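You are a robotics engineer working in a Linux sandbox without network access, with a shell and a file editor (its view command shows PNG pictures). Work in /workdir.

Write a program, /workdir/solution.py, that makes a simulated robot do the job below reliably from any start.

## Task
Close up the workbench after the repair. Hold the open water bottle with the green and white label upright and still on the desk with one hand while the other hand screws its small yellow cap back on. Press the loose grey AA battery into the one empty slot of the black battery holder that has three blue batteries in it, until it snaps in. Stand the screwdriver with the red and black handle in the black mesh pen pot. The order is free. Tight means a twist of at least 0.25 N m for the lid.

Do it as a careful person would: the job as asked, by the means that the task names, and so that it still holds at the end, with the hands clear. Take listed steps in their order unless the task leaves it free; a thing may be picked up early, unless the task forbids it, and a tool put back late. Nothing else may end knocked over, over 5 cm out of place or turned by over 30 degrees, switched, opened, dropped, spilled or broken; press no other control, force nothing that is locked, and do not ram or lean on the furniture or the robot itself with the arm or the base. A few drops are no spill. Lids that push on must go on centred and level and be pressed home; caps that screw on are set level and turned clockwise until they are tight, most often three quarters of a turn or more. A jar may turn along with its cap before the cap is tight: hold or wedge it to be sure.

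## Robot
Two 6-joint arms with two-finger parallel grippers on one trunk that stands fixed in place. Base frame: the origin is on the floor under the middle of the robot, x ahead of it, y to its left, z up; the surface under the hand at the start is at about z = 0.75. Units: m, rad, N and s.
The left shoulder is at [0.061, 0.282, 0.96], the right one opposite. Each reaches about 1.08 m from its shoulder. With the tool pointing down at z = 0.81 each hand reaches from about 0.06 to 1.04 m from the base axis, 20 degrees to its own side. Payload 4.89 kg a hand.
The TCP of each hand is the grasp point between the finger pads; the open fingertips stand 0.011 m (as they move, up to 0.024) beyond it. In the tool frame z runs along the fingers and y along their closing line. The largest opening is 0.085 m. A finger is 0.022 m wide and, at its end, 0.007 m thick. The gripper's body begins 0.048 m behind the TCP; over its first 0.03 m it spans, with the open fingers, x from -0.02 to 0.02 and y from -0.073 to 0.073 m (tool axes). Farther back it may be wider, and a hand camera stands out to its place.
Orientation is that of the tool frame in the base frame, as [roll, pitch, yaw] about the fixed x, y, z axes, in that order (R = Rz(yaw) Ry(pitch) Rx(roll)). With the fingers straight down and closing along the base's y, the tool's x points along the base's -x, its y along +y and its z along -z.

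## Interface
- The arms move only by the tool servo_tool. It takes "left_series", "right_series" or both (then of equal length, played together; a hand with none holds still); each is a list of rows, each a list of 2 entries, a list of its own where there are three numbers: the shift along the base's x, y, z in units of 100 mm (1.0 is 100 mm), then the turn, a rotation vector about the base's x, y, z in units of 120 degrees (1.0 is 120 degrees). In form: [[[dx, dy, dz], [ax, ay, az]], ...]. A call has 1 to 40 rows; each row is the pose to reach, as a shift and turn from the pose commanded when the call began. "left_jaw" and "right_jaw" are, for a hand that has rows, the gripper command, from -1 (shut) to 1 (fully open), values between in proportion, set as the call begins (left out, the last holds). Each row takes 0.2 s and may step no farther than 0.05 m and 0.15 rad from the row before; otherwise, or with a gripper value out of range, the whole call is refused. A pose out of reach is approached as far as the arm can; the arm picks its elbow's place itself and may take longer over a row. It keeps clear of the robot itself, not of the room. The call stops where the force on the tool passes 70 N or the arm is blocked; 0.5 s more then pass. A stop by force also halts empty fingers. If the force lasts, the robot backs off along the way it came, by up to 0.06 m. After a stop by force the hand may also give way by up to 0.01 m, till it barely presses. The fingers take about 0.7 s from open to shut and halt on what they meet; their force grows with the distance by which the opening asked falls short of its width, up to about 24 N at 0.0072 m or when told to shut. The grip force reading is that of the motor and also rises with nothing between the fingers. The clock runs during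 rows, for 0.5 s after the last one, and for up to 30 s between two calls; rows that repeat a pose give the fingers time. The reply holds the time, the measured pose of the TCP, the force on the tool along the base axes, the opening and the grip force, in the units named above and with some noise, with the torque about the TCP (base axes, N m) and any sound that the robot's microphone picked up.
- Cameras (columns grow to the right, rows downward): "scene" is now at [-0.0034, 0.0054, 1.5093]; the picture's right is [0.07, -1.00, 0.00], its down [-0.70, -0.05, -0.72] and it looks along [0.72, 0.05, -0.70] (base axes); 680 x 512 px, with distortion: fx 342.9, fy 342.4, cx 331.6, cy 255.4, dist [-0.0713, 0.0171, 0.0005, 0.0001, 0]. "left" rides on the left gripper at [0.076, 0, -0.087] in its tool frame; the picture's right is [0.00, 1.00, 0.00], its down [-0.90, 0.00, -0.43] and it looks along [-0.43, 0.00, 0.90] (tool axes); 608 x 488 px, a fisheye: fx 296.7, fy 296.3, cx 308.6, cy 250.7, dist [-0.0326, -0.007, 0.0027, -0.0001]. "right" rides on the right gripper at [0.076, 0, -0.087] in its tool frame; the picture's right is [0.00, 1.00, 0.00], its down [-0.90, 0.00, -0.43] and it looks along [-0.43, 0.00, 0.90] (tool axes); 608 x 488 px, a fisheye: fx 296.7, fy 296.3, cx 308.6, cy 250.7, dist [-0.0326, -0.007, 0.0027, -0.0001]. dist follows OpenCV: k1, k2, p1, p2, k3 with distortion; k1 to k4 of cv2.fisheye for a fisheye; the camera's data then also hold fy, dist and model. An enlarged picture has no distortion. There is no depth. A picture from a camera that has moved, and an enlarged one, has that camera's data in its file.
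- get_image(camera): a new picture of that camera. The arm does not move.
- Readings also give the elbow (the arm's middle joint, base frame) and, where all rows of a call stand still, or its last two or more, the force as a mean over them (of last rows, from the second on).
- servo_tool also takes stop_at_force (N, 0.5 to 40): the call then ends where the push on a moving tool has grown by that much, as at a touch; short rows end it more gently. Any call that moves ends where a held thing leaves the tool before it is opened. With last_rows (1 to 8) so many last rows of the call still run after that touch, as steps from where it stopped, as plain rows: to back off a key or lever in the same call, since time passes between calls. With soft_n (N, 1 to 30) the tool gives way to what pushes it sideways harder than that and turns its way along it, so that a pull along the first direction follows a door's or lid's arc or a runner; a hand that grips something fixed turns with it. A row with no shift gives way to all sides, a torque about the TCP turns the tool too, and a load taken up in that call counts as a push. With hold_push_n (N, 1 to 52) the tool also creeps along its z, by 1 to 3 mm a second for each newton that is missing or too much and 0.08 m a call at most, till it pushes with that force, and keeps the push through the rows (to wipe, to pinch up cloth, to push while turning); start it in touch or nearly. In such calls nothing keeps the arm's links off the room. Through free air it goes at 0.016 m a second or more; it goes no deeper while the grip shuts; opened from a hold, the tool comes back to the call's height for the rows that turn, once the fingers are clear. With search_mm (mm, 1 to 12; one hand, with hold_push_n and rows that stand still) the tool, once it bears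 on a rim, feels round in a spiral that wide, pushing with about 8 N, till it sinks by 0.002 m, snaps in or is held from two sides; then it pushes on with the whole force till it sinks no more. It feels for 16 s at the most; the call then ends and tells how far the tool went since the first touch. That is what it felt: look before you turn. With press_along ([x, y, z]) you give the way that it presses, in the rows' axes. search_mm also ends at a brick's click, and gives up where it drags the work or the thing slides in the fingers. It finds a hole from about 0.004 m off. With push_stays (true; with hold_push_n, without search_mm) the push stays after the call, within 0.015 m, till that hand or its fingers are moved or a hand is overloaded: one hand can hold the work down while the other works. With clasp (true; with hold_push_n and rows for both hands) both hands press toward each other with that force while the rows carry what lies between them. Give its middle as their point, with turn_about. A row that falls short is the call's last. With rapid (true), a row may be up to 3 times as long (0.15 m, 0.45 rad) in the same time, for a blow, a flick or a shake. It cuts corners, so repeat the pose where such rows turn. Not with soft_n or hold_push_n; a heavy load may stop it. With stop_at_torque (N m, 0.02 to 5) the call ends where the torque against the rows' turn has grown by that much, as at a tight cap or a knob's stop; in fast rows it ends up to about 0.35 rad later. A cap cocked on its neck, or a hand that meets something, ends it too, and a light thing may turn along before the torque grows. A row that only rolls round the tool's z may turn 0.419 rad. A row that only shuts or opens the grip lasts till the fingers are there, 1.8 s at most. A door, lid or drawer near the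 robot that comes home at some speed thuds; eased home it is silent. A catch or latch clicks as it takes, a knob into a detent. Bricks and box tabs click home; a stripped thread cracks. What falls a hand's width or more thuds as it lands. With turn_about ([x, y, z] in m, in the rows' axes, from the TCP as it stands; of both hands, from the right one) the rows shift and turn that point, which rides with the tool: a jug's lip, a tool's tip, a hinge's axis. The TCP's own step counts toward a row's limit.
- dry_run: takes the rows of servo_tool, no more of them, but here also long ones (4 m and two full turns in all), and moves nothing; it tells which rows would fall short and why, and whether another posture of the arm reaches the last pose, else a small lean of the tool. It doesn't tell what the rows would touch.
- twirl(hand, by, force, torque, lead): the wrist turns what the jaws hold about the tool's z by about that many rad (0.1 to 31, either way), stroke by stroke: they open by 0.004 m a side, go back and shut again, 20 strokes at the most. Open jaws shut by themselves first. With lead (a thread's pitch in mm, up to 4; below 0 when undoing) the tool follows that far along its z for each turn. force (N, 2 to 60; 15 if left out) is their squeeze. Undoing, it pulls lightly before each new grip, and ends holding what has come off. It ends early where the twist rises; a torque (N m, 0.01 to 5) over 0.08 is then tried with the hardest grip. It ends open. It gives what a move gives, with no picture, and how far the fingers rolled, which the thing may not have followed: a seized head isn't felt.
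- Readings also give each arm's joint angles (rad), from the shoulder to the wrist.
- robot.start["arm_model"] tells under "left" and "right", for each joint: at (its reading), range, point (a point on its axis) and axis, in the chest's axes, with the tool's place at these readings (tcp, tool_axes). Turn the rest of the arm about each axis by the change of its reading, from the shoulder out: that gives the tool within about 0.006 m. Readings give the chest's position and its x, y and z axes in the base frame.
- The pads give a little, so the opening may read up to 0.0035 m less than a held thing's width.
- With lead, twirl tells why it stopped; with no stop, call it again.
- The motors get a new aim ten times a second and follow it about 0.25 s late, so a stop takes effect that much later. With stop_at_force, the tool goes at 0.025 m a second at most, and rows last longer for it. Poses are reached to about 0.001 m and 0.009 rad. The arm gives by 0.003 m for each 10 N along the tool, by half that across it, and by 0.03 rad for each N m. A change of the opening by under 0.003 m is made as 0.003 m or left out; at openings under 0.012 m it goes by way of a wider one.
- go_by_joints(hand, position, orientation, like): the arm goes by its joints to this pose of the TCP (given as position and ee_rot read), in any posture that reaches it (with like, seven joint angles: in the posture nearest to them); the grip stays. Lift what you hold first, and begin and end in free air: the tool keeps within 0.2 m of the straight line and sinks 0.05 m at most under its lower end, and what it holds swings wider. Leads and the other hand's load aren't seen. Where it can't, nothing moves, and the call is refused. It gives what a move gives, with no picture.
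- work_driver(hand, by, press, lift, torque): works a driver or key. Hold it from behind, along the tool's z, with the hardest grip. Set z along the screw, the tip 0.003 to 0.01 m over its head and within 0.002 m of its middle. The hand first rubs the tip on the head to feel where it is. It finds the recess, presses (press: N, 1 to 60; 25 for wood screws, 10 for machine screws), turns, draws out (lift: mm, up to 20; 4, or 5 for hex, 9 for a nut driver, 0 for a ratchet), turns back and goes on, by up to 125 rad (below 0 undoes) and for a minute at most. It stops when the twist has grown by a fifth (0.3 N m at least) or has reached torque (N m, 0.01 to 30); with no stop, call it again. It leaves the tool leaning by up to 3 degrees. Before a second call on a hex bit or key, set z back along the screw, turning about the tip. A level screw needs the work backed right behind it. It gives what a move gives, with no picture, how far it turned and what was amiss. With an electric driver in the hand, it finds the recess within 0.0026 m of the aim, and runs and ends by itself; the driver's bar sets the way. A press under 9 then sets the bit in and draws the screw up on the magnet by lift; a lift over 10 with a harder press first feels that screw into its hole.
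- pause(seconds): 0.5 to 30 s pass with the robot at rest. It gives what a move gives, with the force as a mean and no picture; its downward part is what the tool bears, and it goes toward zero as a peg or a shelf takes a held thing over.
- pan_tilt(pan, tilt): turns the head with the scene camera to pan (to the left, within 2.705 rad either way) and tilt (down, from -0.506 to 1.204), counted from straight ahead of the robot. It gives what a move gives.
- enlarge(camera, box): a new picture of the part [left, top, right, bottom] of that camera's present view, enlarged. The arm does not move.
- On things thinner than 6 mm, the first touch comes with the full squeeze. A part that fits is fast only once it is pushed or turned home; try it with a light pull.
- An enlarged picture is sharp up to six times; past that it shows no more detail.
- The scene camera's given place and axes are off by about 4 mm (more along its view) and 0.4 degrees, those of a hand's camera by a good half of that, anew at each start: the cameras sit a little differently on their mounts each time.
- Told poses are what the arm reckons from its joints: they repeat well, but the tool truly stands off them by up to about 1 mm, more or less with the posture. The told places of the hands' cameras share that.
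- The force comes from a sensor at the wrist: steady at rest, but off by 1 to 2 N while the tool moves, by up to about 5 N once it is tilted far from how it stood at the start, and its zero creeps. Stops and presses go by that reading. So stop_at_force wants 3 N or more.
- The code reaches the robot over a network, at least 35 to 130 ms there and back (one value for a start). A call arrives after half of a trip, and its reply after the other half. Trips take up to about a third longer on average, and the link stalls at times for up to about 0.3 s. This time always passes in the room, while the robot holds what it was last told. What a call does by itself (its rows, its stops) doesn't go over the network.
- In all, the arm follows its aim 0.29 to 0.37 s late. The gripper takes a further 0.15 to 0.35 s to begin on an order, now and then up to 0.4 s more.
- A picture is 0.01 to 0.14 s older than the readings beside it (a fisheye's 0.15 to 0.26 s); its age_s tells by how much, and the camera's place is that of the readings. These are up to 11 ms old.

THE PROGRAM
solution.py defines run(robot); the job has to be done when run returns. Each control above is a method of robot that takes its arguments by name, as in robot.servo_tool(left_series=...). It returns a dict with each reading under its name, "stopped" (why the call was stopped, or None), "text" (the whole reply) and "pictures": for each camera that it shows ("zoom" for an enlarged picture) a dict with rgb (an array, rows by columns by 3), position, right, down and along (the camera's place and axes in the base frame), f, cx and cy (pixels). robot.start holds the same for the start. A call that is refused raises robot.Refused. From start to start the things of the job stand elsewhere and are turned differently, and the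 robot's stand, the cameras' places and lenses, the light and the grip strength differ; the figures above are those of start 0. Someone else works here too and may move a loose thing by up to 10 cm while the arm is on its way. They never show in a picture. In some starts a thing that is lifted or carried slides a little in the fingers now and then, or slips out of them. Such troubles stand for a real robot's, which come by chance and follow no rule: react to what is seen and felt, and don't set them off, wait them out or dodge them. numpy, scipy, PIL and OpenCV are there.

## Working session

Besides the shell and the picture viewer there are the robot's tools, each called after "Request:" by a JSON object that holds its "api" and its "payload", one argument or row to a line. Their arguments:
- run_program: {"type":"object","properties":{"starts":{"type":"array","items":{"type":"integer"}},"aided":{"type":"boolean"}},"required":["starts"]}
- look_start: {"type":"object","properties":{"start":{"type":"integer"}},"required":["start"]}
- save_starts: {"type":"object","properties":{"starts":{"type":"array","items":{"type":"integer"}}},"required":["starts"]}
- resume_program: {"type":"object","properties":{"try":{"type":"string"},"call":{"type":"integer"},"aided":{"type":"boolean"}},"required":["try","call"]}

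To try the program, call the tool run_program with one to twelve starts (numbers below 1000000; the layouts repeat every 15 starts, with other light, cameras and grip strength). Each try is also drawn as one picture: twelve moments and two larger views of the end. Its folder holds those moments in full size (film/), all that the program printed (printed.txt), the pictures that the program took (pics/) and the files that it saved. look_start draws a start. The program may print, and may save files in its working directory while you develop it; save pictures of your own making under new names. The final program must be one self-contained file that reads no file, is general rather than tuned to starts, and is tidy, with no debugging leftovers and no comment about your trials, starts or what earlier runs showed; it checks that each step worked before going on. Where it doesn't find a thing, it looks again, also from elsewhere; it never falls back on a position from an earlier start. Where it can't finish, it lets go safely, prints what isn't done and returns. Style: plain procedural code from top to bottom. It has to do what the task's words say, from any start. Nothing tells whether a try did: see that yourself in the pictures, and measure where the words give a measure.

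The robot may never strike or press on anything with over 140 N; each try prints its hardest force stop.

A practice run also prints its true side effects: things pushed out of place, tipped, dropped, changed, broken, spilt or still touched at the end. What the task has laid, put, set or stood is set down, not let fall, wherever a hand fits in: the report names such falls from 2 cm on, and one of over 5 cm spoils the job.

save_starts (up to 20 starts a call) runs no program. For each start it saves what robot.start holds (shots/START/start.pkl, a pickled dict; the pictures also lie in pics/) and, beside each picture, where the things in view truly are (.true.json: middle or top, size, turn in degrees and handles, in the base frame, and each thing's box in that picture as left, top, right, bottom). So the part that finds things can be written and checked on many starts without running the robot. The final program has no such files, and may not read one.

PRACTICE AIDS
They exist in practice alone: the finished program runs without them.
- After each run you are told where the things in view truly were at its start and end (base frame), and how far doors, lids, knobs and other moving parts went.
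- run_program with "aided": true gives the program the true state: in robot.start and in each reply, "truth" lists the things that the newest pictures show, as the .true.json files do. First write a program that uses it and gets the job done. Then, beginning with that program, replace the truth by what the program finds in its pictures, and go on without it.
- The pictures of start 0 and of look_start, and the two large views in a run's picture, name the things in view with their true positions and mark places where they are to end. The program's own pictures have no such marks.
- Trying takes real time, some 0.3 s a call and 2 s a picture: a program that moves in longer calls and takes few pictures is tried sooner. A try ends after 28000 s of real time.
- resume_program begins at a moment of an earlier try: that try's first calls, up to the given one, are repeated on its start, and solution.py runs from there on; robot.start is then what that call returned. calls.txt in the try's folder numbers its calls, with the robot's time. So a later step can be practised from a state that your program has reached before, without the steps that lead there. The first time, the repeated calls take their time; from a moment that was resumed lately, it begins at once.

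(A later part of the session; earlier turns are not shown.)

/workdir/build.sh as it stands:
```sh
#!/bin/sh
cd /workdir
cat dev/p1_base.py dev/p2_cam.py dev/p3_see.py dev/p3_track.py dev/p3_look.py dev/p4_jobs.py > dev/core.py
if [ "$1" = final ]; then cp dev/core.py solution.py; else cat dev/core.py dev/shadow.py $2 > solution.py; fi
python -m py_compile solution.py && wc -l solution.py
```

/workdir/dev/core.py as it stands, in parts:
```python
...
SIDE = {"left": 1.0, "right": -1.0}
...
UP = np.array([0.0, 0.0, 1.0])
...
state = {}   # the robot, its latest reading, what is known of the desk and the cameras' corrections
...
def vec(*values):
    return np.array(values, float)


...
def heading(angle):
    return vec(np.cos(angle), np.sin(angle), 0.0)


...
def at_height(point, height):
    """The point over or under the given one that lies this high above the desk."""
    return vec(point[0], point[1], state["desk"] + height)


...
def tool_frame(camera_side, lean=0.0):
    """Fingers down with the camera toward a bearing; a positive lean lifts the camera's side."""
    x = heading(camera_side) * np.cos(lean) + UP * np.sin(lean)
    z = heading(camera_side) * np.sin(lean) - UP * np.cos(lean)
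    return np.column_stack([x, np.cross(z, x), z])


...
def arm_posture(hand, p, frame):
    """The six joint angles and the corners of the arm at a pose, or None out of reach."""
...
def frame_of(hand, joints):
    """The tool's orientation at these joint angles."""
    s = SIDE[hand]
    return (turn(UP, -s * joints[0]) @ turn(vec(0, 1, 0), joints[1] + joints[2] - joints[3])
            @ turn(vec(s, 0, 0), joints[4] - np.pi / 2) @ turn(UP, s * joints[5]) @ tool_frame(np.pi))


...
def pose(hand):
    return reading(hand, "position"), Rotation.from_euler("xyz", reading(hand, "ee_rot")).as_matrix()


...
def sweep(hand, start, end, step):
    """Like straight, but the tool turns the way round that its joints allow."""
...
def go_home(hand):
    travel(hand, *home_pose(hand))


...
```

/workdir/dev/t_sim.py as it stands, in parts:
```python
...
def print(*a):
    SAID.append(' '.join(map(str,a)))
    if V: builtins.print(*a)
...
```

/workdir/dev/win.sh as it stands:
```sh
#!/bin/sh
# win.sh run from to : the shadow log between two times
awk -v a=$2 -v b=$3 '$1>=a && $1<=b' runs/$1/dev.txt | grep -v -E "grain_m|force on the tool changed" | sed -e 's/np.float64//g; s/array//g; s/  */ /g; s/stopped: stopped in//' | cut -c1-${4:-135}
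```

Request:
{"api": "run_program", "payload": {
  "starts": [37,38,41,33,45,46,47,49,52,54,56,58],
  "aided": true
}}

```text
start 37: the program ran to its end; ended at 496 s after 211 calls; force stops 0; side effects: none; picture: runs/021_start37/film.png
truly, at the start (base frame, m): water bottle middle [0.297, 0.179, 0.856], turned 107.0 degrees; spare holder's second slot middle [0.722, 0.322, 0.76], turned 122.0 degrees; cross-head screwdriver middle [0.28, -0.195, 0.759], turned 0.0 degrees; pen pot middle [0.369, -0.453, 0.799], turned 145.0 degrees; target box middle [0.583, -0.17, 0.851], turned -90.0 degrees; near flywheel middle [0.526, 0.524, 0.9], turned to -0.0 degrees (shut 0.0, open 360.0); far flywheel middle [0.631, 0.524, 0.902], turned to -0.0 degrees (shut 0.0, open 360.0); jumper wire middle [0.515, 0.441, 0.83]; jumper wire middle [0.507, 0.457, 0.833]; test button middle [0.516, -0.385, 0.771], slid to -0.0 (shut 0.0, open 0.002); battery charger middle [0.67, -0.385, 0.766], turned -90.0 degrees; battery tester middle [0.525, -0.385, 0.767], turned -90.0 degrees; launcher turret middle [0.578, 0.633, 0.974], turned to 0.0 degrees (shut 0.0, open 30.0); craft stick middle [0.742, -0.2, 0.757], turned -89.0 degrees; craft stick middle [0.764, -0.204, 0.757], turned -88.0 degrees; craft stick tray middle [0.775, -0.2, 0.759], turned -90.0 degrees
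truly, at the end (base frame, m): water bottle middle [0.297, 0.179, 0.856], turned 107.0 degrees; spare holder's second slot middle [0.722, 0.322, 0.76], turned 122.0 degrees; cross-head screwdriver middle [0.371, -0.449, 0.816], turned 44.0 degrees; pen pot middle [0.369, -0.453, 0.799], turned 145.0 degrees; near flywheel middle [0.526, 0.524, 0.9], turned to -0.0 degrees (shut 0.0, open 360.0); lid middle [0.297, 0.179, 0.96], turned 30.0 degrees; jumper wire middle [0.507, 0.457, 0.833]; jumper wire middle [0.515, 0.441, 0.83]; far flywheel middle [0.631, 0.524, 0.902], turned to -0.0 degrees (shut 0.0, open 360.0); launcher turret middle [0.578, 0.633, 0.974], turned to 0.0 degrees (shut 0.0, open 30.0); jumper wire middle [0.529, 0.498, 0.81]; test button middle [0.516, -0.385, 0.771], slid to -0.0 (shut 0.0, open 0.002); jumper wire middle [0.492, 0.45, 0.776]; tester needle middle [0.55, -0.376, 0.772], turned to 0.0 degrees (shut 0.0, open 84.0); target box middle [0.583, -0.17, 0.851], turned -90.0 degrees; sensor lead middle [0.582, 0.414, 0.78]
truly, parts that move: near flywheel turns from 0 (shut) to 360 (open) degrees: -0 at the start, -0 to -0 on the way, -0 at the end; far flywheel turns from 0 (shut) to 360 (open) degrees: -0 at the start, -0 to -0 on the way, -0 at the end; test button slides from 0 (shut) to 2 (open) mm: -0 at the start, -0 to -0 on the way, -0 at the end; launcher turret turns from 0 (shut) to 30 (open) degrees: 0 at the start, 0 to 0 on the way, 0 at the end; tester needle turns from 0 (shut) to 84 (open) degrees: 0 at the start, 0 to 0 on the way, 0 at the end; tape measure hook slides from 0 (shut) to 58 (open) mm: -0 at the start, -0 to -0 on the way, -0 at the end; tape measure lock slides from 0 (shut) to 8 (open) mm: 0 at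 the start, 0 to 0 on the way, 0 at the end

start 38: the program ran to its end; ended at 575 s after 253 calls; force stops 0; side effects: none; picture: runs/021_start38/film.png
truly, at the start (base frame, m): water bottle middle [0.476, -0.056, 0.856], turned 179.0 degrees; spare holder's second slot middle [0.772, 0.322, 0.76], turned 122.0 degrees; cross-head screwdriver middle [0.277, -0.225, 0.759], turned 120.0 degrees; pen pot middle [0.285, -0.492, 0.799], turned -74.0 degrees; target box middle [0.633, -0.17, 0.851], turned -90.0 degrees; adapter cord middle [0.505, 0.184, 0.752]; hot glue stick middle [0.618, 0.261, 0.763], turned -16.0 degrees; jumper wire middle [0.565, 0.441, 0.83]; hot glue stick middle [0.621, 0.273, 0.763], turned -16.0 degrees; AA battery middle [0.42, 0.18, 0.757], turned -90.0 degrees; hot glue stick middle [0.624, 0.285, 0.763], turned -16.0 degrees; jumper wire middle [0.557, 0.457, 0.833]; near flywheel middle [0.576, 0.524, 0.9], turned to -0.0 degrees (shut 0.0, open 360.0); opened glue stick pack middle [0.625, 0.299, 0.76], turned -106.0 degrees; jumper wire middle [0.596, 0.339, 0.762]; glue gun middle [0.675, 0.095, 0.771], turned -78.0 degrees
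truly, at the end (base frame, m): water bottle middle [0.476, -0.056, 0.856], turned 179.0 degrees; spare holder's second slot middle [0.772, 0.322, 0.76], turned 122.0 degrees; cross-head screwdriver middle [0.287, -0.488, 0.815], turned 22.0 degrees; pen pot middle [0.285, -0.492, 0.799], turned -74.0 degrees; near flywheel middle [0.576, 0.524, 0.9], turned to -0.0 degrees (shut 0.0, open 360.0); jumper wire middle [0.557, 0.457, 0.833]; jumper wire middle [0.565, 0.441, 0.83]; lid middle [0.476, -0.056, 0.96], turned -28.0 degrees; launcher turret middle [0.628, 0.633, 0.974], turned to 0.0 degrees (shut 0.0, open 30.0); far flywheel middle [0.681, 0.524, 0.902], turned to -0.0 degrees (shut 0.0, open 360.0); jumper wire middle [0.579, 0.498, 0.81]; jumper wire middle [0.542, 0.45, 0.776]; test button middle [0.566, -0.385, 0.771], slid to -0.0 (shut 0.0, open 0.002); barrel plug middle [0.532, 0.39, 0.758], turned -178.0 degrees; usb plug middle [0.553, 0.441, 0.767], turned -90.0 degrees; jumper wire middle [0.534, 0.451, 0.763]
truly, parts that move: near flywheel turns from 0 (shut) to 360 (open) degrees: -0 at the start, -0 to -0 on the way, -0 at the end; launcher turret turns from 0 (shut) to 30 (open) degrees: 0 at the start, 0 to 0 on the way, 0 at the end; far flywheel turns from 0 (shut) to 360 (open) degrees: -0 at the start, -0 to -0 on the way, -0 at the end; test button slides from 0 (shut) to 2 (open) mm: -0 at the start, -0 to -0 on the way, -0 at the end; tester needle turns from 0 (shut) to 84 (open) degrees: 0 at the start, 0 to 0 on the way, 0 at the end; tape measure hook slides from 0 (shut) to 58 (open) mm: -0 at the start, -0 to -0 on the way, -0 at the end; tape measure lock slides from 0 (shut) to 8 (open) mm: 0 at the start, 0 to 0 on the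 way, 0 at the end
294 Could not yet fit the battery: the left hand was stopped: stopped in row 5 (left hand): the held thing left the tool; the commanded pose is now the measured one.
456 Could not yet fit the battery: the left hand was stopped: stopped in row 9 (left hand): the held thing left the tool; the commanded pose is now the measured one.

start 41: the program ran to its end; ended at 488 s after 215 calls; force stops 0; side effects: none; picture: runs/021_start41/film.png
truly, at the start (base frame, m): water bottle middle [0.441, -0.094, 0.856], turned 85.0 degrees; cross-head screwdriver middle [0.433, -0.322, 0.759], turned -45.0 degrees; pen pot middle [0.59, -0.309, 0.799], turned -33.0 degrees; test button middle [0.716, -0.335, 0.771], slid to -0.0 (shut 0.0, open 0.002); battery tester middle [0.725, -0.335, 0.767], turned -90.0 degrees; rechargeable AA battery middle [0.71, -0.43, 0.761], turned 0.0 degrees; rechargeable AA battery middle [0.71, -0.45, 0.761], turned 0.0 degrees; AA battery middle [0.71, -0.47, 0.761], turned 0.0 degrees; AA battery middle [0.71, -0.49, 0.761], turned 0.0 degrees; battery tray middle [0.71, -0.48, 0.76], turned -90.0 degrees; target box middle [0.783, -0.12, 0.851], turned -90.0 degrees; AA battery middle [0.71, -0.51, 0.761], turned 0.0 degrees; AA battery middle [0.57, 0.23, 0.757], turned -90.0 degrees; AA battery middle [0.71, -0.53, 0.761], turned 0.0 degrees
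truly, at the end (base frame, m): water bottle middle [0.44, -0.094, 0.856], turned 85.0 degrees; spare holder's second slot middle [0.921, 0.372, 0.76], turned 122.0 degrees; cross-head screwdriver middle [0.591, -0.305, 0.816], turned 91.0 degrees; pen pot middle [0.59, -0.309, 0.799], turned -33.0 degrees; lid middle [0.44, -0.094, 0.96], turned 22.0 degrees; near flywheel middle [0.726, 0.574, 0.9], turned to -0.0 degrees (shut 0.0, open 360.0); jumper wire middle [0.707, 0.507, 0.833]; jumper wire middle [0.715, 0.491, 0.83]
truly, parts that move: test button slides from 0 (shut) to 2 (open) mm: -0 at the start, -0 to -0 on the way, -0 at the end; near flywheel turns from 0 (shut) to 360 (open) degrees: -0 at the start, -0 to -0 on the way, -0 at the end; tester needle turns from 0 (shut) to 84 (open) degrees: 0 at the start, 0 to 0 on the way, 0 at the end; far flywheel turns from 0 (shut) to 360 (open) degrees: -0 at the start, -0 to -0 on the way, -0 at the end; launcher turret turns from 0 (shut) to 30 (open) degrees: 0 at the start, 0 to 0 on the way, 0 at the end; tape measure lock slides from 0 (shut) to 8 (open) mm: 0 at the start, 0 to 0 on the way, 0 at the end; tape measure hook slides from 0 (shut) to 58 (open) mm: -0 at the start, -0 to -0 on the way, -0 at the end
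274 Could not yet fit the battery: the left hand was stopped: stopped in row 5 (left hand): the held thing left the tool; the commanded pose is now the measured one.

start 33: the program ran to its end; ended at 826 s after 327 calls; force stops 0; side effects: none; picture: runs/021_start33/film.png
truly, at the start (base frame, m): water bottle middle [0.456, -0.107, 0.856], turned -147.0 degrees; cross-head screwdriver middle [0.304, -0.224, 0.759], turned -113.0 degrees; pen pot middle [0.456, -0.355, 0.799], turned 117.0 degrees; adapter cord middle [0.505, 0.234, 0.752]; target box middle [0.633, -0.12, 0.851], turned -90.0 degrees; 9 volt adapter middle [0.572, 0.045, 0.776], turned -90.0 degrees; test button middle [0.566, -0.335, 0.771], slid to -0.0 (shut 0.0, open 0.002); AA battery middle [0.42, 0.23, 0.757], turned -90.0 degrees; glue gun middle [0.675, 0.145, 0.771], turned -78.0 degrees; hot glue stick middle [0.618, 0.311, 0.763], turned -16.0 degrees; battery tester middle [0.575, -0.335, 0.767], turned -90.0 degrees; hot glue stick middle [0.621, 0.323, 0.763], turned -16.0 degrees; hot glue stick middle [0.624, 0.335, 0.763], turned -16.0 degrees; opened glue stick pack middle [0.625, 0.349, 0.76], turned -106.0 degrees; rechargeable AA battery middle [0.56, -0.43, 0.761], turned 0.0 degrees; jumper wire middle [0.596, 0.389, 0.762]
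truly, at the end (base frame, m): water bottle middle [0.456, -0.107, 0.856], turned -147.0 degrees; cross-head screwdriver middle [0.456, -0.35, 0.816], turned 49.0 degrees; pen pot middle [0.456, -0.355, 0.799], turned 118.0 degrees; near flywheel middle [0.576, 0.574, 0.9], turned to -0.0 degrees (shut 0.0, open 360.0); jumper wire middle [0.565, 0.491, 0.83]; jumper wire middle [0.557, 0.507, 0.833]; test button middle [0.566, -0.335, 0.771], slid to -0.0 (shut 0.0, open 0.002); far flywheel middle [0.681, 0.574, 0.902], turned to -0.0 degrees (shut 0.0, open 360.0); launcher turret middle [0.628, 0.683, 0.974], turned to 0.0 degrees (shut 0.0, open 30.0); jumper wire middle [0.579, 0.548, 0.81]; barrel plug middle [0.532, 0.44, 0.758], turned -178.0 degrees; battery tester middle [0.575, -0.335, 0.767], turned -90.0 degrees; rechargeable AA battery middle [0.56, -0.43, 0.761], turned 0.0 degrees; jumper wire middle [0.542, 0.5, 0.776]; jumper wire middle [0.553, 0.408, 0.755]; rechargeable AA battery middle [0.56, -0.45, 0.761], turned 0.0 degrees
truly, parts that move: test button slides from 0 (shut) to 2 (open) mm: -0 at the start, -0 to -0 on the way, -0 at the end; near flywheel turns from 0 (shut) to 360 (open) degrees: -0 at the start, -0 to -0 on the way, -0 at the end; far flywheel turns from 0 (shut) to 360 (open) degrees: -0 at the start, -0 to -0 on the way, -0 at the end; launcher turret turns from 0 (shut) to 30 (open) degrees: 0 at the start, 0 to 0 on the way, 0 at the end; tester needle turns from 0 (shut) to 84 (open) degrees: 0 at the start, 0 to 0 on the way, 0 at the end; tape measure hook slides from 0 (shut) to 58 (open) mm: -0 at the start, -0 to -0 on the way, -0 at the end; tape measure lock slides from 0 (shut) to 8 (open) mm: 0 at the start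, 0 to 0 on the way, 0 at the end
138 Could not yet cap the bottle: the right hand fell short.
446 Could not yet cap the bottle: the right hand fell short.
558 Could not yet cap the bottle: the right hand fell short.
676 Could not yet cap the bottle: the right hand fell short.
789 Could not yet cap the bottle: the right hand fell short.
826 Not done: cap the bottle.

start 45: the program ran to its end; ended at 410 s after 179 calls; force stops 0; side effects: none; picture: runs/021_start45/film.png
truly, at the start (base frame, m): water bottle middle [0.572, 0.132, 0.856], turned -77.0 degrees; cross-head screwdriver middle [0.52, -0.352, 0.759], turned 107.0 degrees; pen pot middle [0.589, -0.075, 0.799], turned -18.0 degrees; AA battery middle [0.57, 0.23, 0.757], turned -90.0 degrees; adapter cord middle [0.655, 0.234, 0.752]; lid middle [0.51, -0.01, 0.756], turned -90.0 degrees; target box middle [0.783, -0.12, 0.851], turned -90.0 degrees; jumper wire middle [0.715, 0.491, 0.83]; jumper wire middle [0.707, 0.507, 0.833]; test button middle [0.716, -0.335, 0.771], slid to -0.0 (shut 0.0, open 0.002); barrel plug middle [0.681, 0.441, 0.758], turned -178.0 degrees; battery tester middle [0.725, -0.335, 0.767], turned -90.0 degrees; near flywheel middle [0.725, 0.574, 0.9], turned to -0.0 degrees (shut 0.0, open 360.0); hot glue stick middle [0.768, 0.312, 0.763], turned -16.0 degrees; hot glue stick middle [0.771, 0.323, 0.763], turned -16.0 degrees
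truly, at the end (base frame, m): water bottle middle [0.574, 0.132, 0.856], turned -76.0 degrees; cross-head screwdriver middle [0.593, -0.072, 0.816], turned 48.0 degrees; pen pot middle [0.589, -0.075, 0.799], turned -18.0 degrees; lid middle [0.574, 0.132, 0.96], turned 93.0 degrees; near flywheel middle [0.725, 0.574, 0.9], turned to -0.0 degrees (shut 0.0, open 360.0); jumper wire middle [0.707, 0.507, 0.833]; jumper wire middle [0.715, 0.491, 0.83]
truly, parts that move: test button slides from 0 (shut) to 2 (open) mm: -0 at the start, -0 to -0 on the way, -0 at the end; near flywheel turns from 0 (shut) to 360 (open) degrees: -0 at the start, -0 to -0 on the way, -0 at the end; tester needle turns from 0 (shut) to 84 (open) degrees: 0 at the start, 0 to 0 on the way, 0 at the end; far flywheel turns from 0 (shut) to 360 (open) degrees: -0 at the start, -0 to -0 on the way, -0 at the end; launcher turret turns from 0 (shut) to 30 (open) degrees: 0 at the start, 0 to 0 on the way, 0 at the end; tape measure hook slides from 0 (shut) to 58 (open) mm: -0 at the start, -0 to -0 on the way, -0 at the end

start 46: the program ran to its end; ended at 414 s after 175 calls; force stops 0; side effects: none; picture: runs/021_start46/film.png
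truly, at the start (base frame, m): water bottle middle [0.483, -0.114, 0.856], turned -25.0 degrees; cross-head screwdriver middle [0.39, -0.416, 0.759], turned 85.0 degrees; pen pot middle [0.493, -0.257, 0.799], turned 94.0 degrees; target box middle [0.683, -0.22, 0.851], turned -90.0 degrees; AA battery middle [0.47, 0.13, 0.757], turned -90.0 degrees; test button middle [0.616, -0.435, 0.771], slid to -0.0 (shut 0.0, open 0.002); adapter cord middle [0.555, 0.134, 0.752]; battery tester middle [0.625, -0.435, 0.767], turned -90.0 degrees
truly, at the end (base frame, m): water bottle middle [0.483, -0.115, 0.856], turned -25.0 degrees; cross-head screwdriver middle [0.494, -0.253, 0.815], turned 89.0 degrees; pen pot middle [0.493, -0.257, 0.799], turned 94.0 degrees; lid middle [0.483, -0.115, 0.96], turned 21.0 degrees; near flywheel middle [0.626, 0.474, 0.9], turned to -0.0 degrees (shut 0.0, open 360.0); jumper wire middle [0.607, 0.407, 0.833]; jumper wire middle [0.615, 0.391, 0.83]; launcher turret middle [0.678, 0.583, 0.974], turned to 0.0 degrees (shut 0.0, open 30.0); far flywheel middle [0.731, 0.474, 0.902], turned to -0.0 degrees (shut 0.0, open 360.0); jumper wire middle [0.629, 0.448, 0.81]; jumper wire middle [0.592, 0.4, 0.776]; jumper wire middle [0.584, 0.401, 0.763]; usb plug middle [0.603, 0.391, 0.767], turned -90.0 degrees; barrel plug middle [0.582, 0.34, 0.758], turned -178.0 degrees; test button middle [0.616, -0.435, 0.771], slid to -0.0 (shut 0.0, open 0.002); target box middle [0.683, -0.22, 0.851], turned -90.0 degrees
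truly, parts that move: test button slides from 0 (shut) to 2 (open) mm: -0 at the start, -0 to -0 on the way, -0 at the end; near flywheel turns from 0 (shut) to 360 (open) degrees: -0 at the start, -0 to -0 on the way, -0 at the end; launcher turret turns from 0 (shut) to 30 (open) degrees: 0 at the start, 0 to 0 on the way, 0 at the end; far flywheel turns from 0 (shut) to 360 (open) degrees: -0 at the start, -0 to -0 on the way, -0 at the end; tester needle turns from 0 (shut) to 84 (open) degrees: 0 at the start, 0 to 0 on the way, 0 at the end; tape measure lock slides from 0 (shut) to 8 (open) mm: 0 at the start, 0 to 0 on the way, 0 at the end; tape measure hook slides from 0 (shut) to 58 (open) mm: -0 at the start, -0 to -0 on the way, -0 at the end

start 47: the program ran to its end; ended at 404 s after 177 calls; force stops 0; side effects: none; picture: runs/021_start47/film.png
truly, at the start (base frame, m): water bottle middle [0.578, -0.053, 0.856], turned -10.0 degrees; cross-head screwdriver middle [0.487, -0.337, 0.759], turned -113.0 degrees; pen pot middle [0.608, -0.229, 0.799], turned 9.0 degrees; target box middle [0.783, -0.12, 0.851], turned -90.0 degrees; lid middle [0.51, -0.01, 0.756], turned -90.0 degrees; AA battery middle [0.57, 0.23, 0.757], turned -90.0 degrees; test button middle [0.716, -0.335, 0.771], slid to -0.0 (shut 0.0, open 0.002); adapter cord middle [0.655, 0.234, 0.752]; battery tester middle [0.725, -0.335, 0.767], turned -90.0 degrees; 9 volt adapter middle [0.722, 0.045, 0.776], turned -90.0 degrees
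truly, at the end (base frame, m): water bottle middle [0.578, -0.054, 0.856], turned -11.0 degrees; cross-head screwdriver middle [0.611, -0.225, 0.816], turned 80.0 degrees; pen pot middle [0.608, -0.229, 0.799], turned 9.0 degrees; lid middle [0.578, -0.054, 0.96], turned 72.0 degrees; near flywheel middle [0.726, 0.574, 0.9], turned to -0.0 degrees (shut 0.0, open 360.0); jumper wire middle [0.707, 0.507, 0.833]; jumper wire middle [0.715, 0.491, 0.83]
truly, parts that move: test button slides from 0 (shut) to 2 (open) mm: -0 at the start, -0 to -0 on the way, -0 at the end; near flywheel turns from 0 (shut) to 360 (open) degrees: -0 at the start, -0 to -0 on the way, -0 at the end; tester needle turns from 0 (shut) to 84 (open) degrees: 0 at the start, 0 to 0 on the way, 0 at the end; far flywheel turns from 0 (shut) to 360 (open) degrees: -0 at the start, -0 to -0 on the way, -0 at the end; launcher turret turns from 0 (shut) to 30 (open) degrees: 0 at the start, 0 to 0 on the way, 0 at the end; tape measure hook slides from 0 (shut) to 58 (open) mm: -0 at the start, -0 to -0 on the way, -0 at the end

start 49: the program ran to its end; ended at 590 s after 253 calls; force stops 0; side effects: none; picture: runs/021_start49/film.png
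truly, at the start (base frame, m): water bottle middle [0.3, 0.112, 0.856], turned 91.0 degrees; spare holder's second slot middle [0.772, 0.323, 0.76], turned 122.0 degrees; cross-head screwdriver middle [0.289, -0.295, 0.759], turned 99.0 degrees; pen pot middle [0.396, -0.411, 0.799], turned 100.0 degrees; adapter cord middle [0.505, 0.184, 0.752]; hot glue stick middle [0.618, 0.262, 0.763], turned -16.0 degrees; AA battery middle [0.42, 0.18, 0.757], turned -90.0 degrees; hot glue stick middle [0.621, 0.273, 0.763], turned -16.0 degrees; hot glue stick middle [0.624, 0.285, 0.763], turned -16.0 degrees; opened glue stick pack middle [0.625, 0.299, 0.76], turned -106.0 degrees; jumper wire middle [0.565, 0.441, 0.83]; glue gun middle [0.675, 0.095, 0.771], turned -78.0 degrees; jumper wire middle [0.596, 0.34, 0.762]; target box middle [0.633, -0.17, 0.851], turned -90.0 degrees; jumper wire middle [0.557, 0.457, 0.833]; 9 volt adapter middle [0.572, -0.005, 0.776], turned -90.0 degrees
truly, at the end (base frame, m): water bottle middle [0.298, 0.113, 0.856], turned 88.0 degrees; spare holder's second slot middle [0.771, 0.322, 0.76], turned 122.0 degrees; cross-head screwdriver middle [0.399, -0.415, 0.816], turned -41.0 degrees; pen pot middle [0.397, -0.411, 0.799], turned 100.0 degrees; near flywheel middle [0.575, 0.524, 0.9], turned to -0.0 degrees (shut 0.0, open 360.0); jumper wire middle [0.557, 0.457, 0.833]; jumper wire middle [0.565, 0.441, 0.83]; lid middle [0.298, 0.113, 0.96], turned 30.0 degrees; launcher turret middle [0.628, 0.633, 0.974], turned to 0.0 degrees (shut 0.0, open 30.0); far flywheel middle [0.68, 0.525, 0.902], turned to -0.0 degrees (shut 0.0, open 360.0); jumper wire middle [0.579, 0.498, 0.81]; jumper wire middle [0.542, 0.45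, 0.776]; test button middle [0.566, -0.385, 0.771], slid to -0.0 (shut 0.0, open 0.002); barrel plug middle [0.531, 0.391, 0.758], turned -178.0 degrees; usb plug middle [0.553, 0.441, 0.767], turned -90.0 degrees; jumper wire middle [0.534, 0.451, 0.763]
truly, parts that move: near flywheel turns from 0 (shut) to 360 (open) degrees: -0 at the start, -0 to -0 on the way, -0 at the end; launcher turret turns from 0 (shut) to 30 (open) degrees: 0 at the start, 0 to 0 on the way, 0 at the end; far flywheel turns from 0 (shut) to 360 (open) degrees: -0 at the start, -0 to -0 on the way, -0 at the end; test button slides from 0 (shut) to 2 (open) mm: -0 at the start, -0 to -0 on the way, -0 at the end; tester needle turns from 0 (shut) to 84 (open) degrees: 0 at the start, 0 to 0 on the way, 0 at the end; tape measure hook slides from 0 (shut) to 58 (open) mm: -0 at the start, -0 to -0 on the way, -0 at the end; tape measure lock slides from 0 (shut) to 8 (open) mm: 0 at the start, 0 to 0 on the way, 0 at the end
313 Could not yet fit the battery: the left hand was stopped: stopped in row 14 (left hand): the held thing left the tool; the commanded pose is now the measured one.
472 Could not yet fit the battery: the left hand was stopped: stopped in row 16 (left hand): the held thing left the tool; the commanded pose is now the measured one.

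start 52: the program ran to its end; ended at 504 s after 217 calls; force stops 0; side effects: none; picture: runs/021_start52/film.png
truly, at the start (base frame, m): water bottle middle [0.297, 0.179, 0.856], turned 107.0 degrees; spare holder's second slot middle [0.722, 0.322, 0.76], turned 122.0 degrees; cross-head screwdriver middle [0.28, -0.195, 0.759], turned 0.0 degrees; pen pot middle [0.369, -0.453, 0.799], turned 145.0 degrees; far flywheel middle [0.631, 0.524, 0.902], turned to -0.0 degrees (shut 0.0, open 360.0); hot glue stick middle [0.568, 0.261, 0.763], turned -16.0 degrees; hot glue stick middle [0.571, 0.273, 0.763], turned -16.0 degrees; near flywheel middle [0.526, 0.524, 0.9], turned to -0.0 degrees (shut 0.0, open 360.0); hot glue stick middle [0.574, 0.285, 0.763], turned -16.0 degrees; jumper wire middle [0.515, 0.441, 0.83]; wired servo with a white horn middle [0.667, 0.31, 0.76], turned 43.0 degrees; opened glue stick pack middle [0.575, 0.299, 0.76], turned -106.0 degrees; jumper wire middle [0.507, 0.457, 0.833]; ultrasonic sensor middle [0.624, 0.355, 0.762], turned -170.0 degrees; AA battery middle [0.709, 0.314, 0.762], turned -58.0 degrees; jumper wire middle [0.546, 0.339, 0.762]
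truly, at the end (base frame, m): water bottle middle [0.296, 0.179, 0.856], turned 106.0 degrees; spare holder's second slot middle [0.721, 0.322, 0.76], turned 122.0 degrees; cross-head screwdriver middle [0.371, -0.449, 0.816], turned 44.0 degrees; pen pot middle [0.369, -0.453, 0.799], turned 145.0 degrees; near flywheel middle [0.526, 0.524, 0.9], turned to -0.0 degrees (shut 0.0, open 360.0); lid middle [0.296, 0.179, 0.96], turned 31.0 degrees; jumper wire middle [0.507, 0.457, 0.833]; jumper wire middle [0.515, 0.441, 0.83]; far flywheel middle [0.631, 0.524, 0.902], turned to -0.0 degrees (shut 0.0, open 360.0); launcher turret middle [0.578, 0.633, 0.974], turned to 0.0 degrees (shut 0.0, open 30.0); jumper wire middle [0.529, 0.498, 0.81]; test button middle [0.516, -0.385, 0.771], slid to -0.0 (shut 0.0, open 0.002); jumper wire middle [0.492, 0.45, 0.776]; tester needle middle [0.55, -0.376, 0.772], turned to 0.0 degrees (shut 0.0, open 84.0); target box middle [0.583, -0.17, 0.851], turned -90.0 degrees; sensor lead middle [0.582, 0.414, 0.78]
truly, parts that move: far flywheel turns from 0 (shut) to 360 (open) degrees: -0 at the start, -0 to -0 on the way, -0 at the end; near flywheel turns from 0 (shut) to 360 (open) degrees: -0 at the start, -0 to -0 on the way, -0 at the end; launcher turret turns from 0 (shut) to 30 (open) degrees: 0 at the start, 0 to 0 on the way, 0 at the end; test button slides from 0 (shut) to 2 (open) mm: -0 at the start, -0 to -0 on the way, -0 at the end; tester needle turns from 0 (shut) to 84 (open) degrees: 0 at the start, 0 to 0 on the way, 0 at the end; tape measure hook slides from 0 (shut) to 58 (open) mm: -0 at the start, -0 to -0 on the way, -0 at the end; tape measure lock slides from 0 (shut) to 8 (open) mm: 0 at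 the start, 0 to 0 on the way, 0 at the end

start 54: the program ran to its end; ended at 468 s after 206 calls; force stops 0; side effects: none; picture: runs/021_start54/film.png
truly, at the start (base frame, m): water bottle middle [0.268, 0.252, 0.856], turned -155.0 degrees; spare holder's second slot middle [0.722, 0.323, 0.76], turned 122.0 degrees; cross-head screwdriver middle [0.289, -0.17, 0.759], turned 48.0 degrees; pen pot middle [0.34, -0.497, 0.799], turned 169.0 degrees; target box middle [0.583, -0.17, 0.851], turned -90.0 degrees; near flywheel middle [0.525, 0.524, 0.9], turned to -0.0 degrees (shut 0.0, open 360.0); jumper wire middle [0.515, 0.441, 0.83]; jumper wire middle [0.507, 0.457, 0.833]; far flywheel middle [0.63, 0.525, 0.902], turned to -0.0 degrees (shut 0.0, open 360.0); launcher turret middle [0.578, 0.633, 0.974], turned to 0.0 degrees (shut 0.0, open 30.0); 9 volt adapter middle [0.522, -0.005, 0.776], turned -90.0 degrees; jumper wire middle [0.529, 0.498, 0.81]; jumper wire middle [0.546, 0.34, 0.762]; jumper wire middle [0.502, 0.358, 0.755]; hot glue stick middle [0.571, 0.273, 0.763], turned -16.0 degrees; hot glue stick middle [0.574, 0.285, 0.763], turned -16.0 degrees
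truly, at the end (base frame, m): water bottle middle [0.268, 0.252, 0.856], turned -154.0 degrees; spare holder's second slot middle [0.722, 0.322, 0.76], turned 122.0 degrees; cross-head screwdriver middle [0.343, -0.494, 0.816], turned 44.0 degrees; pen pot middle [0.34, -0.497, 0.799], turned 169.0 degrees; lid middle [0.268, 0.252, 0.96], turned 53.0 degrees; near flywheel middle [0.525, 0.524, 0.9], turned to -0.0 degrees (shut 0.0, open 360.0); jumper wire middle [0.507, 0.457, 0.833]; jumper wire middle [0.515, 0.441, 0.83]; far flywheel middle [0.63, 0.525, 0.902], turned to -0.0 degrees (shut 0.0, open 360.0); launcher turret middle [0.578, 0.633, 0.974], turned to 0.0 degrees (shut 0.0, open 30.0); jumper wire middle [0.529, 0.498, 0.81]; test button middle [0.516, -0.385, 0.771], slid to -0.0 (shut 0.0, open 0.002); jumper wire middle [0.492, 0.45, 0.776]; target box middle [0.583, -0.17, 0.851], turned -90.0 degrees; sensor lead middle [0.582, 0.414, 0.78]; sensor lead middle [0.579, 0.414, 0.779]
truly, parts that move: near flywheel turns from 0 (shut) to 360 (open) degrees: -0 at the start, -0 to -0 on the way, -0 at the end; far flywheel turns from 0 (shut) to 360 (open) degrees: -0 at the start, -0 to -0 on the way, -0 at the end; launcher turret turns from 0 (shut) to 30 (open) degrees: 0 at the start, 0 to 0 on the way, 0 at the end; test button slides from 0 (shut) to 2 (open) mm: -0 at the start, -0 to -0 on the way, -0 at the end; tester needle turns from 0 (shut) to 84 (open) degrees: 0 at the start, 0 to 0 on the way, 0 at the end; tape measure hook slides from 0 (shut) to 58 (open) mm: -0 at the start, -0 to -0 on the way, -0 at the end; tape measure lock slides from 0 (shut) to 8 (open) mm: 0 at the start, 0 to 0 on the way, 0 at the end

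start 56: the program ran to its end; ended at 428 s after 178 calls; force stops 0; side effects: none; picture: runs/021_start56/film.png
truly, at the start (base frame, m): water bottle middle [0.441, -0.094, 0.856], turned 85.0 degrees; cross-head screwdriver middle [0.433, -0.322, 0.759], turned -45.0 degrees; pen pot middle [0.59, -0.309, 0.799], turned -33.0 degrees; AA battery middle [0.57, 0.23, 0.757], turned -90.0 degrees; lid middle [0.51, -0.01, 0.756], turned -90.0 degrees; adapter cord middle [0.655, 0.234, 0.752]; 9 volt adapter middle [0.722, 0.045, 0.776], turned -90.0 degrees
truly, at the end (base frame, m): water bottle middle [0.441, -0.094, 0.856], turned 85.0 degrees; cross-head screwdriver middle [0.592, -0.306, 0.815], turned 84.0 degrees; pen pot middle [0.59, -0.309, 0.799], turned -33.0 degrees; lid middle [0.441, -0.094, 0.96], turned 32.0 degrees; near flywheel middle [0.725, 0.574, 0.9], turned to -0.0 degrees (shut 0.0, open 360.0); jumper wire middle [0.707, 0.507, 0.833]; jumper wire middle [0.715, 0.491, 0.83]
truly, parts that move: near flywheel turns from 0 (shut) to 360 (open) degrees: -0 at the start, -0 to -0 on the way, -0 at the end; test button slides from 0 (shut) to 2 (open) mm: -0 at the start, -0 to -0 on the way, -0 at the end; tester needle turns from 0 (shut) to 84 (open) degrees: 0 at the start, 0 to 0 on the way, 0 at the end; far flywheel turns from 0 (shut) to 360 (open) degrees: -0 at the start, -0 to -0 on the way, -0 at the end; launcher turret turns from 0 (shut) to 30 (open) degrees: 0 at the start, 0 to 0 on the way, 0 at the end; tape measure hook slides from 0 (shut) to 58 (open) mm: -0 at the start, -0 to -0 on the way, -0 at the end

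start 58: the program ran to its end; ended at 959 s after 406 calls; force stops 0; side effects: none; picture: runs/021_start58/film.png
truly, at the start (base frame, m): water bottle middle [0.395, 0.084, 0.856], turned -179.0 degrees; spare holder's second slot middle [0.722, 0.322, 0.76], turned 122.0 degrees; cross-head screwdriver middle [0.232, -0.238, 0.759], turned 61.0 degrees; pen pot middle [0.317, -0.442, 0.799], turned -137.0 degrees; target box middle [0.583, -0.17, 0.851], turned -90.0 degrees; hot glue stick middle [0.568, 0.261, 0.763], turned -16.0 degrees; hot glue stick middle [0.571, 0.273, 0.763], turned -16.0 degrees; hot glue stick middle [0.574, 0.285, 0.763], turned -16.0 degrees; opened glue stick pack middle [0.575, 0.299, 0.76], turned -106.0 degrees; jumper wire middle [0.515, 0.441, 0.83]; glue gun middle [0.625, 0.095, 0.771], turned -78.0 degrees; servo lead middle [0.7, 0.271, 0.768]; servo lead middle [0.701, 0.273, 0.768]; jumper wire middle [0.546, 0.339, 0.762]; jumper wire middle [0.507, 0.457, 0.833]; test button middle [0.516, -0.385, 0.771], slid to -0.0 (shut 0.0, open 0.002)
truly, at the end (base frame, m): water bottle middle [0.395, 0.084, 0.856], turned -179.0 degrees; spare holder's second slot middle [0.722, 0.322, 0.76], turned 122.0 degrees; cross-head screwdriver middle [0.315, -0.438, 0.816], turned 89.0 degrees; pen pot middle [0.317, -0.442, 0.799], turned -137.0 degrees; near flywheel middle [0.526, 0.524, 0.9], turned to -0.0 degrees (shut 0.0, open 360.0); jumper wire middle [0.507, 0.457, 0.833]; jumper wire middle [0.515, 0.441, 0.83]; far flywheel middle [0.631, 0.524, 0.902], turned to -0.0 degrees (shut 0.0, open 360.0); launcher turret middle [0.578, 0.633, 0.974], turned to 0.0 degrees (shut 0.0, open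 30.0); jumper wire middle [0.529, 0.498, 0.81]; test button middle [0.516, -0.385, 0.771], slid to -0.0 (shut 0.0, open 0.002); jumper wire middle [0.492, 0.45, 0.776]; target box middle [0.583, -0.17, 0.851], turned -90.0 degrees; sensor lead middle [0.582, 0.414, 0.78]; barrel plug middle [0.482, 0.39, 0.758], turned -178.0 degrees; sensor lead middle [0.579, 0.414, 0.779]
truly, parts that move: test button slides from 0 (shut) to 2 (open) mm: -0 at the start, -0 to -0 on the way, -0 at the end; near flywheel turns from 0 (shut) to 360 (open) degrees: -0 at the start, -0 to -0 on the way, -0 at the end; far flywheel turns from 0 (shut) to 360 (open) degrees: -0 at the start, -0 to -0 on the way, -0 at the end; launcher turret turns from 0 (shut) to 30 (open) degrees: 0 at the start, 0 to 0 on the way, 0 at the end; tester needle turns from 0 (shut) to 84 (open) degrees: 0 at the start, 0 to 0 on the way, 0 at the end; tape measure hook slides from 0 (shut) to 58 (open) mm: -0 at the start, -0 to -0 on the way, -0 at the end; tape measure lock slides from 0 (shut) to 8 (open) mm: 0 at the start, 0 to 0 on the way, 0 at the end
151 Could not yet cap the bottle: the fingers missed the bottle.
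266 Could not yet fit the battery: the left hand was stopped: stopped in row 5 (left hand): the held thing left the tool; the commanded pose is now the measured one.
466 Could not yet cap the bottle: the fingers missed the bottle.
679 Could not yet cap the bottle: the fingers missed the bottle.
684 While clearing the hands: the right hand was stopped: stopped in row 23 (right hand): the held thing left the tool; the commanded pose is now the measured one.
796 Could not yet cap the bottle: the fingers missed the bottle.
922 Could not yet cap the bottle: the fingers missed the bottle.
959 Not done: cap the bottle.
```

```bash
cd /workdir && echo ==33; sh dev/win.sh 021_start33 110 150 200; grep -n "fell short\|short" runs/021_start33/dev.txt | head -5 | cut -c1-200; echo ==58; sh dev/win.sh 021_start58 110 175 200; sh dev/win.sh 021_start58 440 470 200
```

```text
==33
 111.9 feel_towards (False, ([-0.1, -0.4, -0.1]), 'tip', (5.0), 'held', None)
 115.6 follow v15 cap slid [ 0. 0. -0.] 0.2 deg roll 0 q 0.99 elev 89.6 err [0.7 0.2 0.6] tilt 0 at [0.36, -0.011, 0.782]
 121.9 find v16 l screwdriver reach 0.010 sure 2.01 err [-0.8 -1. ] -0.3
 121.9 find v16 l pot reach 0.010 sure 2.14 err [-1. 1.4] 0.0
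 121.9 find v16 l bottle reach 0.010 sure 2.39 err [-0.6 -0.1] 0.0
 121.9 find v17 l bottle reach 0.008 sure 1.79 err [-0.6 -0.1] 0.0
 121.9 plan_hold ('right', 'room 0.028', ([ 0.83, -0.3 , -0.47]), ([-0.44, 0.16, -0.88]))
 137.7 SAY Could not yet cap the bottle: the right hand fell short.
 137.7 plan_rest ('left', 'room 0.030', ([ 0., -0., -1.]), ([-1., 0., -0.]))
36: 137.7 SAY Could not yet cap the bottle: the right hand fell short.
118: 446.4 SAY Could not yet cap the bottle: the right hand fell short.
147: 558.1 SAY Could not yet cap the bottle: the right hand fell short.
176: 675.6 SAY Could not yet cap the bottle: the right hand fell short.
205: 788.8 SAY Could not yet cap the bottle: the right hand fell short.
==58
 111.5 find v13 r cap reach 0.008 sure 1.56 err [-0. -0.1] 0.0 tilt 0
 114.9 feel_towards (False, ([ 0.1, -0.2, -0.2]), 'tip', (4.7), 'held', None)
 118.3 follow v15 cap slid [ 0.1 0. -0. ] -0.6 deg roll 0 q 0.97 elev 89.5 err [-0. -0.1 -0.5] tilt 0 at [0.31, -0.06, 0.781]
 124.4 find v16 r battery reach 0.010 sure 1.99 err [0.2 0.6] 0.0
 124.4 find v16 r bottle reach 0.010 sure 3.48 err [-0.5 -0.5] 0.0
 124.4 find v17 r bottle reach 0.008 sure 2.36 err [-0.5 -0.1] 0.0
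 124.4 plan_hold ('left', 'room 0.010', ([ 0.76, 0.44, -0.47]), ([-0.41, -0.23, -0.88]))
 140.8 find v18 r bottle reach 0.008 sure 1.89 err [ 0.1 -0.1] 0.0
 143.2 find v19 r bottle reach 0.008 sure 1.88 err [ 0.1 -0.1] 0.0
 144.9 feel_towards (False, ([-45.7, -26.9, 0.2]), 'tip', (95.2), 'held', None)
 150.6 SAY Could not yet cap the bottle: the fingers missed the bottle.
 150.6 plan_rest ('right', 'room 0.030', ([-0., -0., -1.]), ([-0.71, -0.71, 0. ]))
 161.2 feel_towards (True, ([ 0.1, 0.5, 15.3]), 'tip', (2.6), 'held', (6.8))
 165.7 put_down DONE cpu 34
 456.2 find v56 r bottle reach 0.008 sure 1.87 err [ 0.3 -0.4] 0.0
 458.6 find v57 r bottle reach 0.008 sure 1.85 err [ 0.3 -0.4] 0.0
 460.3 feel_towards (False, ([-47.4, -26.6, 0.2]), 'tip', (95.2), 'held', None)
 465.9 SAY Could not yet cap the bottle: the fingers missed the bottle.
 465.9 plan_rest ('right', 'room 0.030', ([-0.01, -0.01, -1. ]), ([-0.71, -0.71, 0.01]))
```

View /workdir/runs/021_start58/film.png

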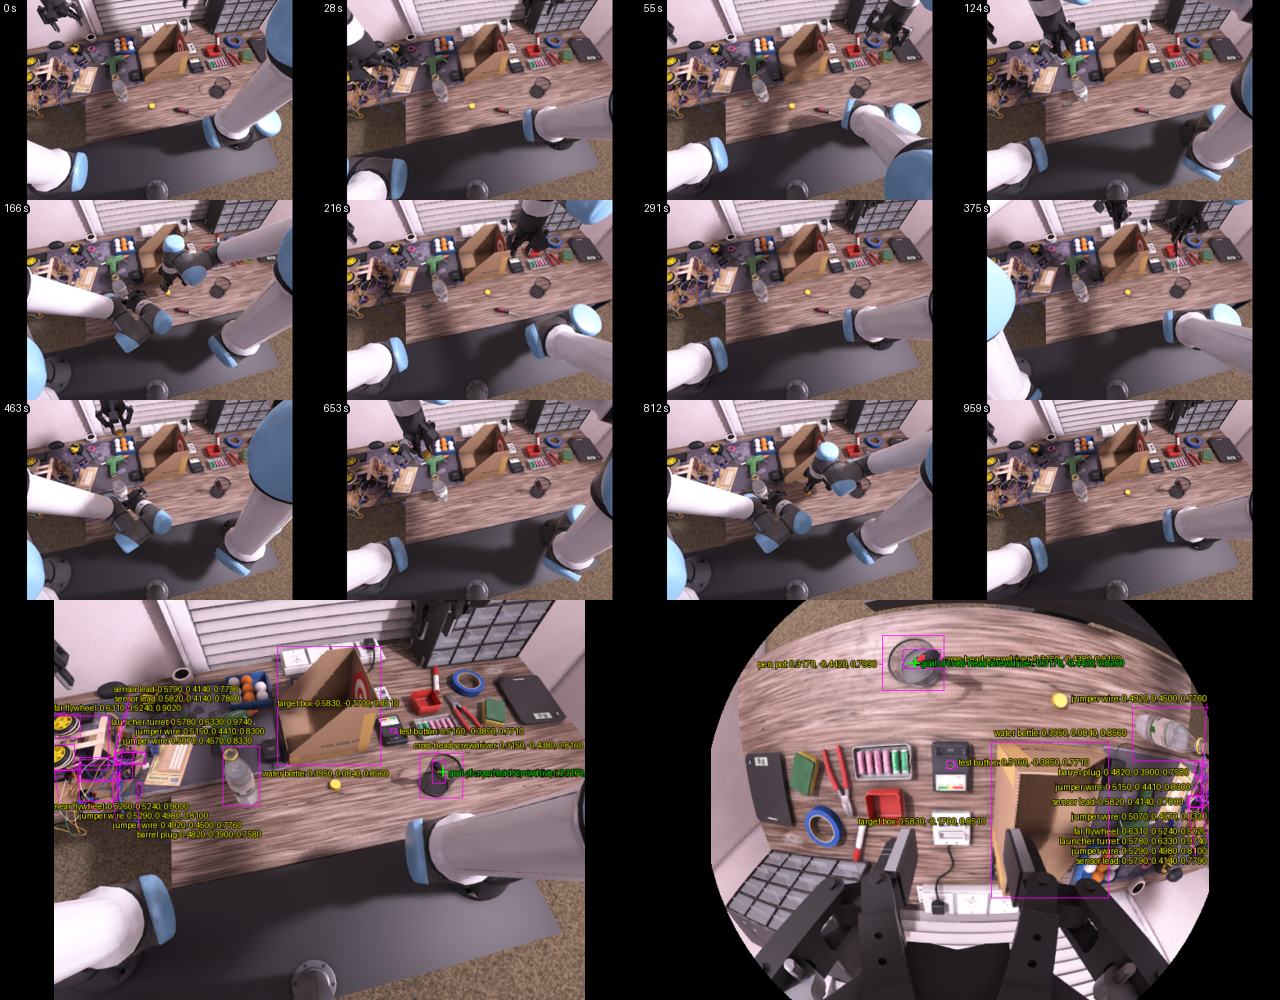

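```bash
cd /workdir && cat > dev/x_dry.py <<'E'


def fk(hand, joints):
    s = SIDE[hand]; swing = -s * joints[0]; ahead, across = heading(swing), heading(swing + np.pi / 2)
    shoulder = vec(0.06, 0.42 * s, 0.96)
    fore = shoulder + 0.425 * (ahead * np.sin(joints[1]) + UP * np.cos(joints[1])) + 0.392 * (ahead * np.sin(joints[1] + joints[2]) + UP * np.cos(joints[1] + joints[2]))
    pitch = joints[1] + joints[2] - joints[3]
    link = ahead * np.cos(pitch) - UP * np.sin(pitch)
    frame = frame_of(hand, joints)
    return fore + 0.1 * link - 0.134 * s * across + 0.242 * frame[:, 2], frame


def dry(hand, poses):
    p0, frame0 = pose(hand)
    rows, last = [], np.zeros(3)
    for p, frame in poses:
        v = Rotation.from_matrix(frame @ frame0.T).as_rotvec()
        rows.append([((p - p0) / 0.1).tolist(), (v / np.radians(120)).tolist()])
    return state["robot"].dry_run(**{hand + "_series": rows})


def run(robot):
    import pickle
    state.update(robot=robot, reading=robot.start, desk=0.75, back=0.45, steady=None, potted=False)
    go_home("right"); go_home("left")
    out = []
    for hand, bottle, side in (("left", vec(0.395, 0.084, 0), np.radians(30)), ("right", vec(0.456, -0.107, 0), np.radians(-20))):
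        frame = tool_frame(side, np.pi / 2 - np.radians(28)) * vec(-1, -1, 1)
        p = at_height(bottle, 0.11) - 0.003 * heading(side)
        way = sweep(hand, pose(hand), (p - 0.075 * heading(side) + 0.12 * UP, frame), 0.04)
        way = way[::2] + way[-1:] + [(p - b * heading(side), frame) for b in np.arange(0.075, -0.001, -0.015)]
        builtins.print(hand, len(way), [np.round(arm_posture(hand, *x)[0], 2) for x in way[-7:]])
        builtins.print(dry(hand, way)["text"][:900])
    pickle.dump(out, open("dry.pkl", "wb"))
E
./build.sh x dev/x_dry.py
```

```text
1612 solution.py
```

Request:
{"api": "run_program", "payload": {
  "starts": [58],
  "aided": true
}}

```text
start 58: the program ran to its end; ended at 5 s after 4 calls; force stops 0; side effects: none; picture: runs/022_start58/film.png
truly, at the start (base frame, m): water bottle middle [0.395, 0.084, 0.856], turned -179.0 degrees; spare holder's second slot middle [0.722, 0.322, 0.76], turned 122.0 degrees; cross-head screwdriver middle [0.232, -0.238, 0.759], turned 61.0 degrees; pen pot middle [0.317, -0.442, 0.799], turned -137.0 degrees; target box middle [0.583, -0.17, 0.851], turned -90.0 degrees; hot glue stick middle [0.568, 0.261, 0.763], turned -16.0 degrees; hot glue stick middle [0.571, 0.273, 0.763], turned -16.0 degrees; hot glue stick middle [0.574, 0.285, 0.763], turned -16.0 degrees; opened glue stick pack middle [0.575, 0.299, 0.76], turned -106.0 degrees; jumper wire middle [0.515, 0.441, 0.83]; glue gun middle [0.625, 0.095, 0.771], turned -78.0 degrees; servo lead middle [0.7, 0.271, 0.768]; servo lead middle [0.701, 0.273, 0.768]; jumper wire middle [0.546, 0.339, 0.762]; jumper wire middle [0.507, 0.457, 0.833]; test button middle [0.516, -0.385, 0.771], slid to -0.0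 (shut 0.0, open 0.002)
truly, at the end (base frame, m): water bottle middle [0.395, 0.084, 0.856], turned -179.0 degrees; spare holder's second slot middle [0.722, 0.322, 0.76], turned 122.0 degrees; cross-head screwdriver middle [0.232, -0.238, 0.759], turned 61.0 degrees; pen pot middle [0.317, -0.442, 0.799], turned -137.0 degrees; near flywheel middle [0.526, 0.524, 0.9], turned to -0.0 degrees (shut 0.0, open 360.0); jumper wire middle [0.507, 0.457, 0.833]; jumper wire middle [0.515, 0.441, 0.83]; far flywheel middle [0.631, 0.524, 0.902], turned to -0.0 degrees (shut 0.0, open 360.0); launcher turret middle [0.578, 0.633, 0.974], turned to 0.0 degrees (shut 0.0, open 30.0); jumper wire middle [0.529, 0.498, 0.81]; test button middle [0.516, -0.385, 0.771], slid to -0.0 (shut 0.0, open 0.002); jumper wire middle [0.492, 0.45, 0.776]; target box middle [0.583, -0.17, 0.851], turned -90.0 degrees; sensor lead middle [0.582, 0.414, 0.78]; sensor lead middle [0.579, 0.414, 0.779]; barrel plug middle [0.482, 0.39, 0.758], turned -178.0 degrees
truly, parts that move: test button slides from 0 (shut) to 2 (open) mm: -0 at the start, -0 to -0 on the way, -0 at the end; far flywheel turns from 0 (shut) to 360 (open) degrees: -0 at the start, -0 to -0 on the way, -0 at the end; near flywheel turns from 0 (shut) to 360 (open) degrees: -0 at the start, -0 to -0 on the way, -0 at the end; launcher turret turns from 0 (shut) to 30 (open) degrees: 0 at the start, 0 to 0 on the way, 0 at the end
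left 30 [array([1.12, 0.2 , 2.12, 2.18, 2.65, 1.73]), array([1.12, 0.48, 2.2 , 2.53, 2.65, 1.73]), array([1.09, 0.48, 2.22, 2.62, 2.65, 1.67]), array([1.06, 0.49, 2.23, 2.7 , 2.65, 1.6 ]), array([1.03, 0.51, 2.24, 2.79, 2.65, 1.53]), array([0.99, 0.52, 2.25, 2.87, 2.65, 1.46]), array([0.96, 0.53, 2.26, 2.96, 2.65, 1.39])]
left hand would fall short: row 27, 28, 29, 30 (row 27: the arm would meet the robot's body; short by 0.008 m and 0.0 rad; no clear posture reaches the last pose from here; it does with the tool turned by [-0.105, -0.07, -0.227] rad about the base axes)
right 27 [array([0.97, 0.23, 2.31, 2.98, 2.6 , 1.06]), array([0.97, 0.59, 2.34, 3.37, 2.6 , 1.06]), array([0.93, 0.6 , 2.34, 3.43, 2.58, 1.  ]), array([0.9 , 0.62, 2.33, 3.49, 2.56, 0.95]), array([0.86, 0.63, 2.32, 3.54, 2.54, 0.9 ]), array([0.83, 0.64, 2.31, 3.58, 2.52, 0.85]), array([0.79, 0.65, 2.3 , 3.62, 2.5 , 0.8 ])]
right hand would fall short: row 20, 21, 22 (row 20: the arm would meet the robot's body; short by 0.013 m and 0.07 rad; another posture of the arm reaches the last pose)
```

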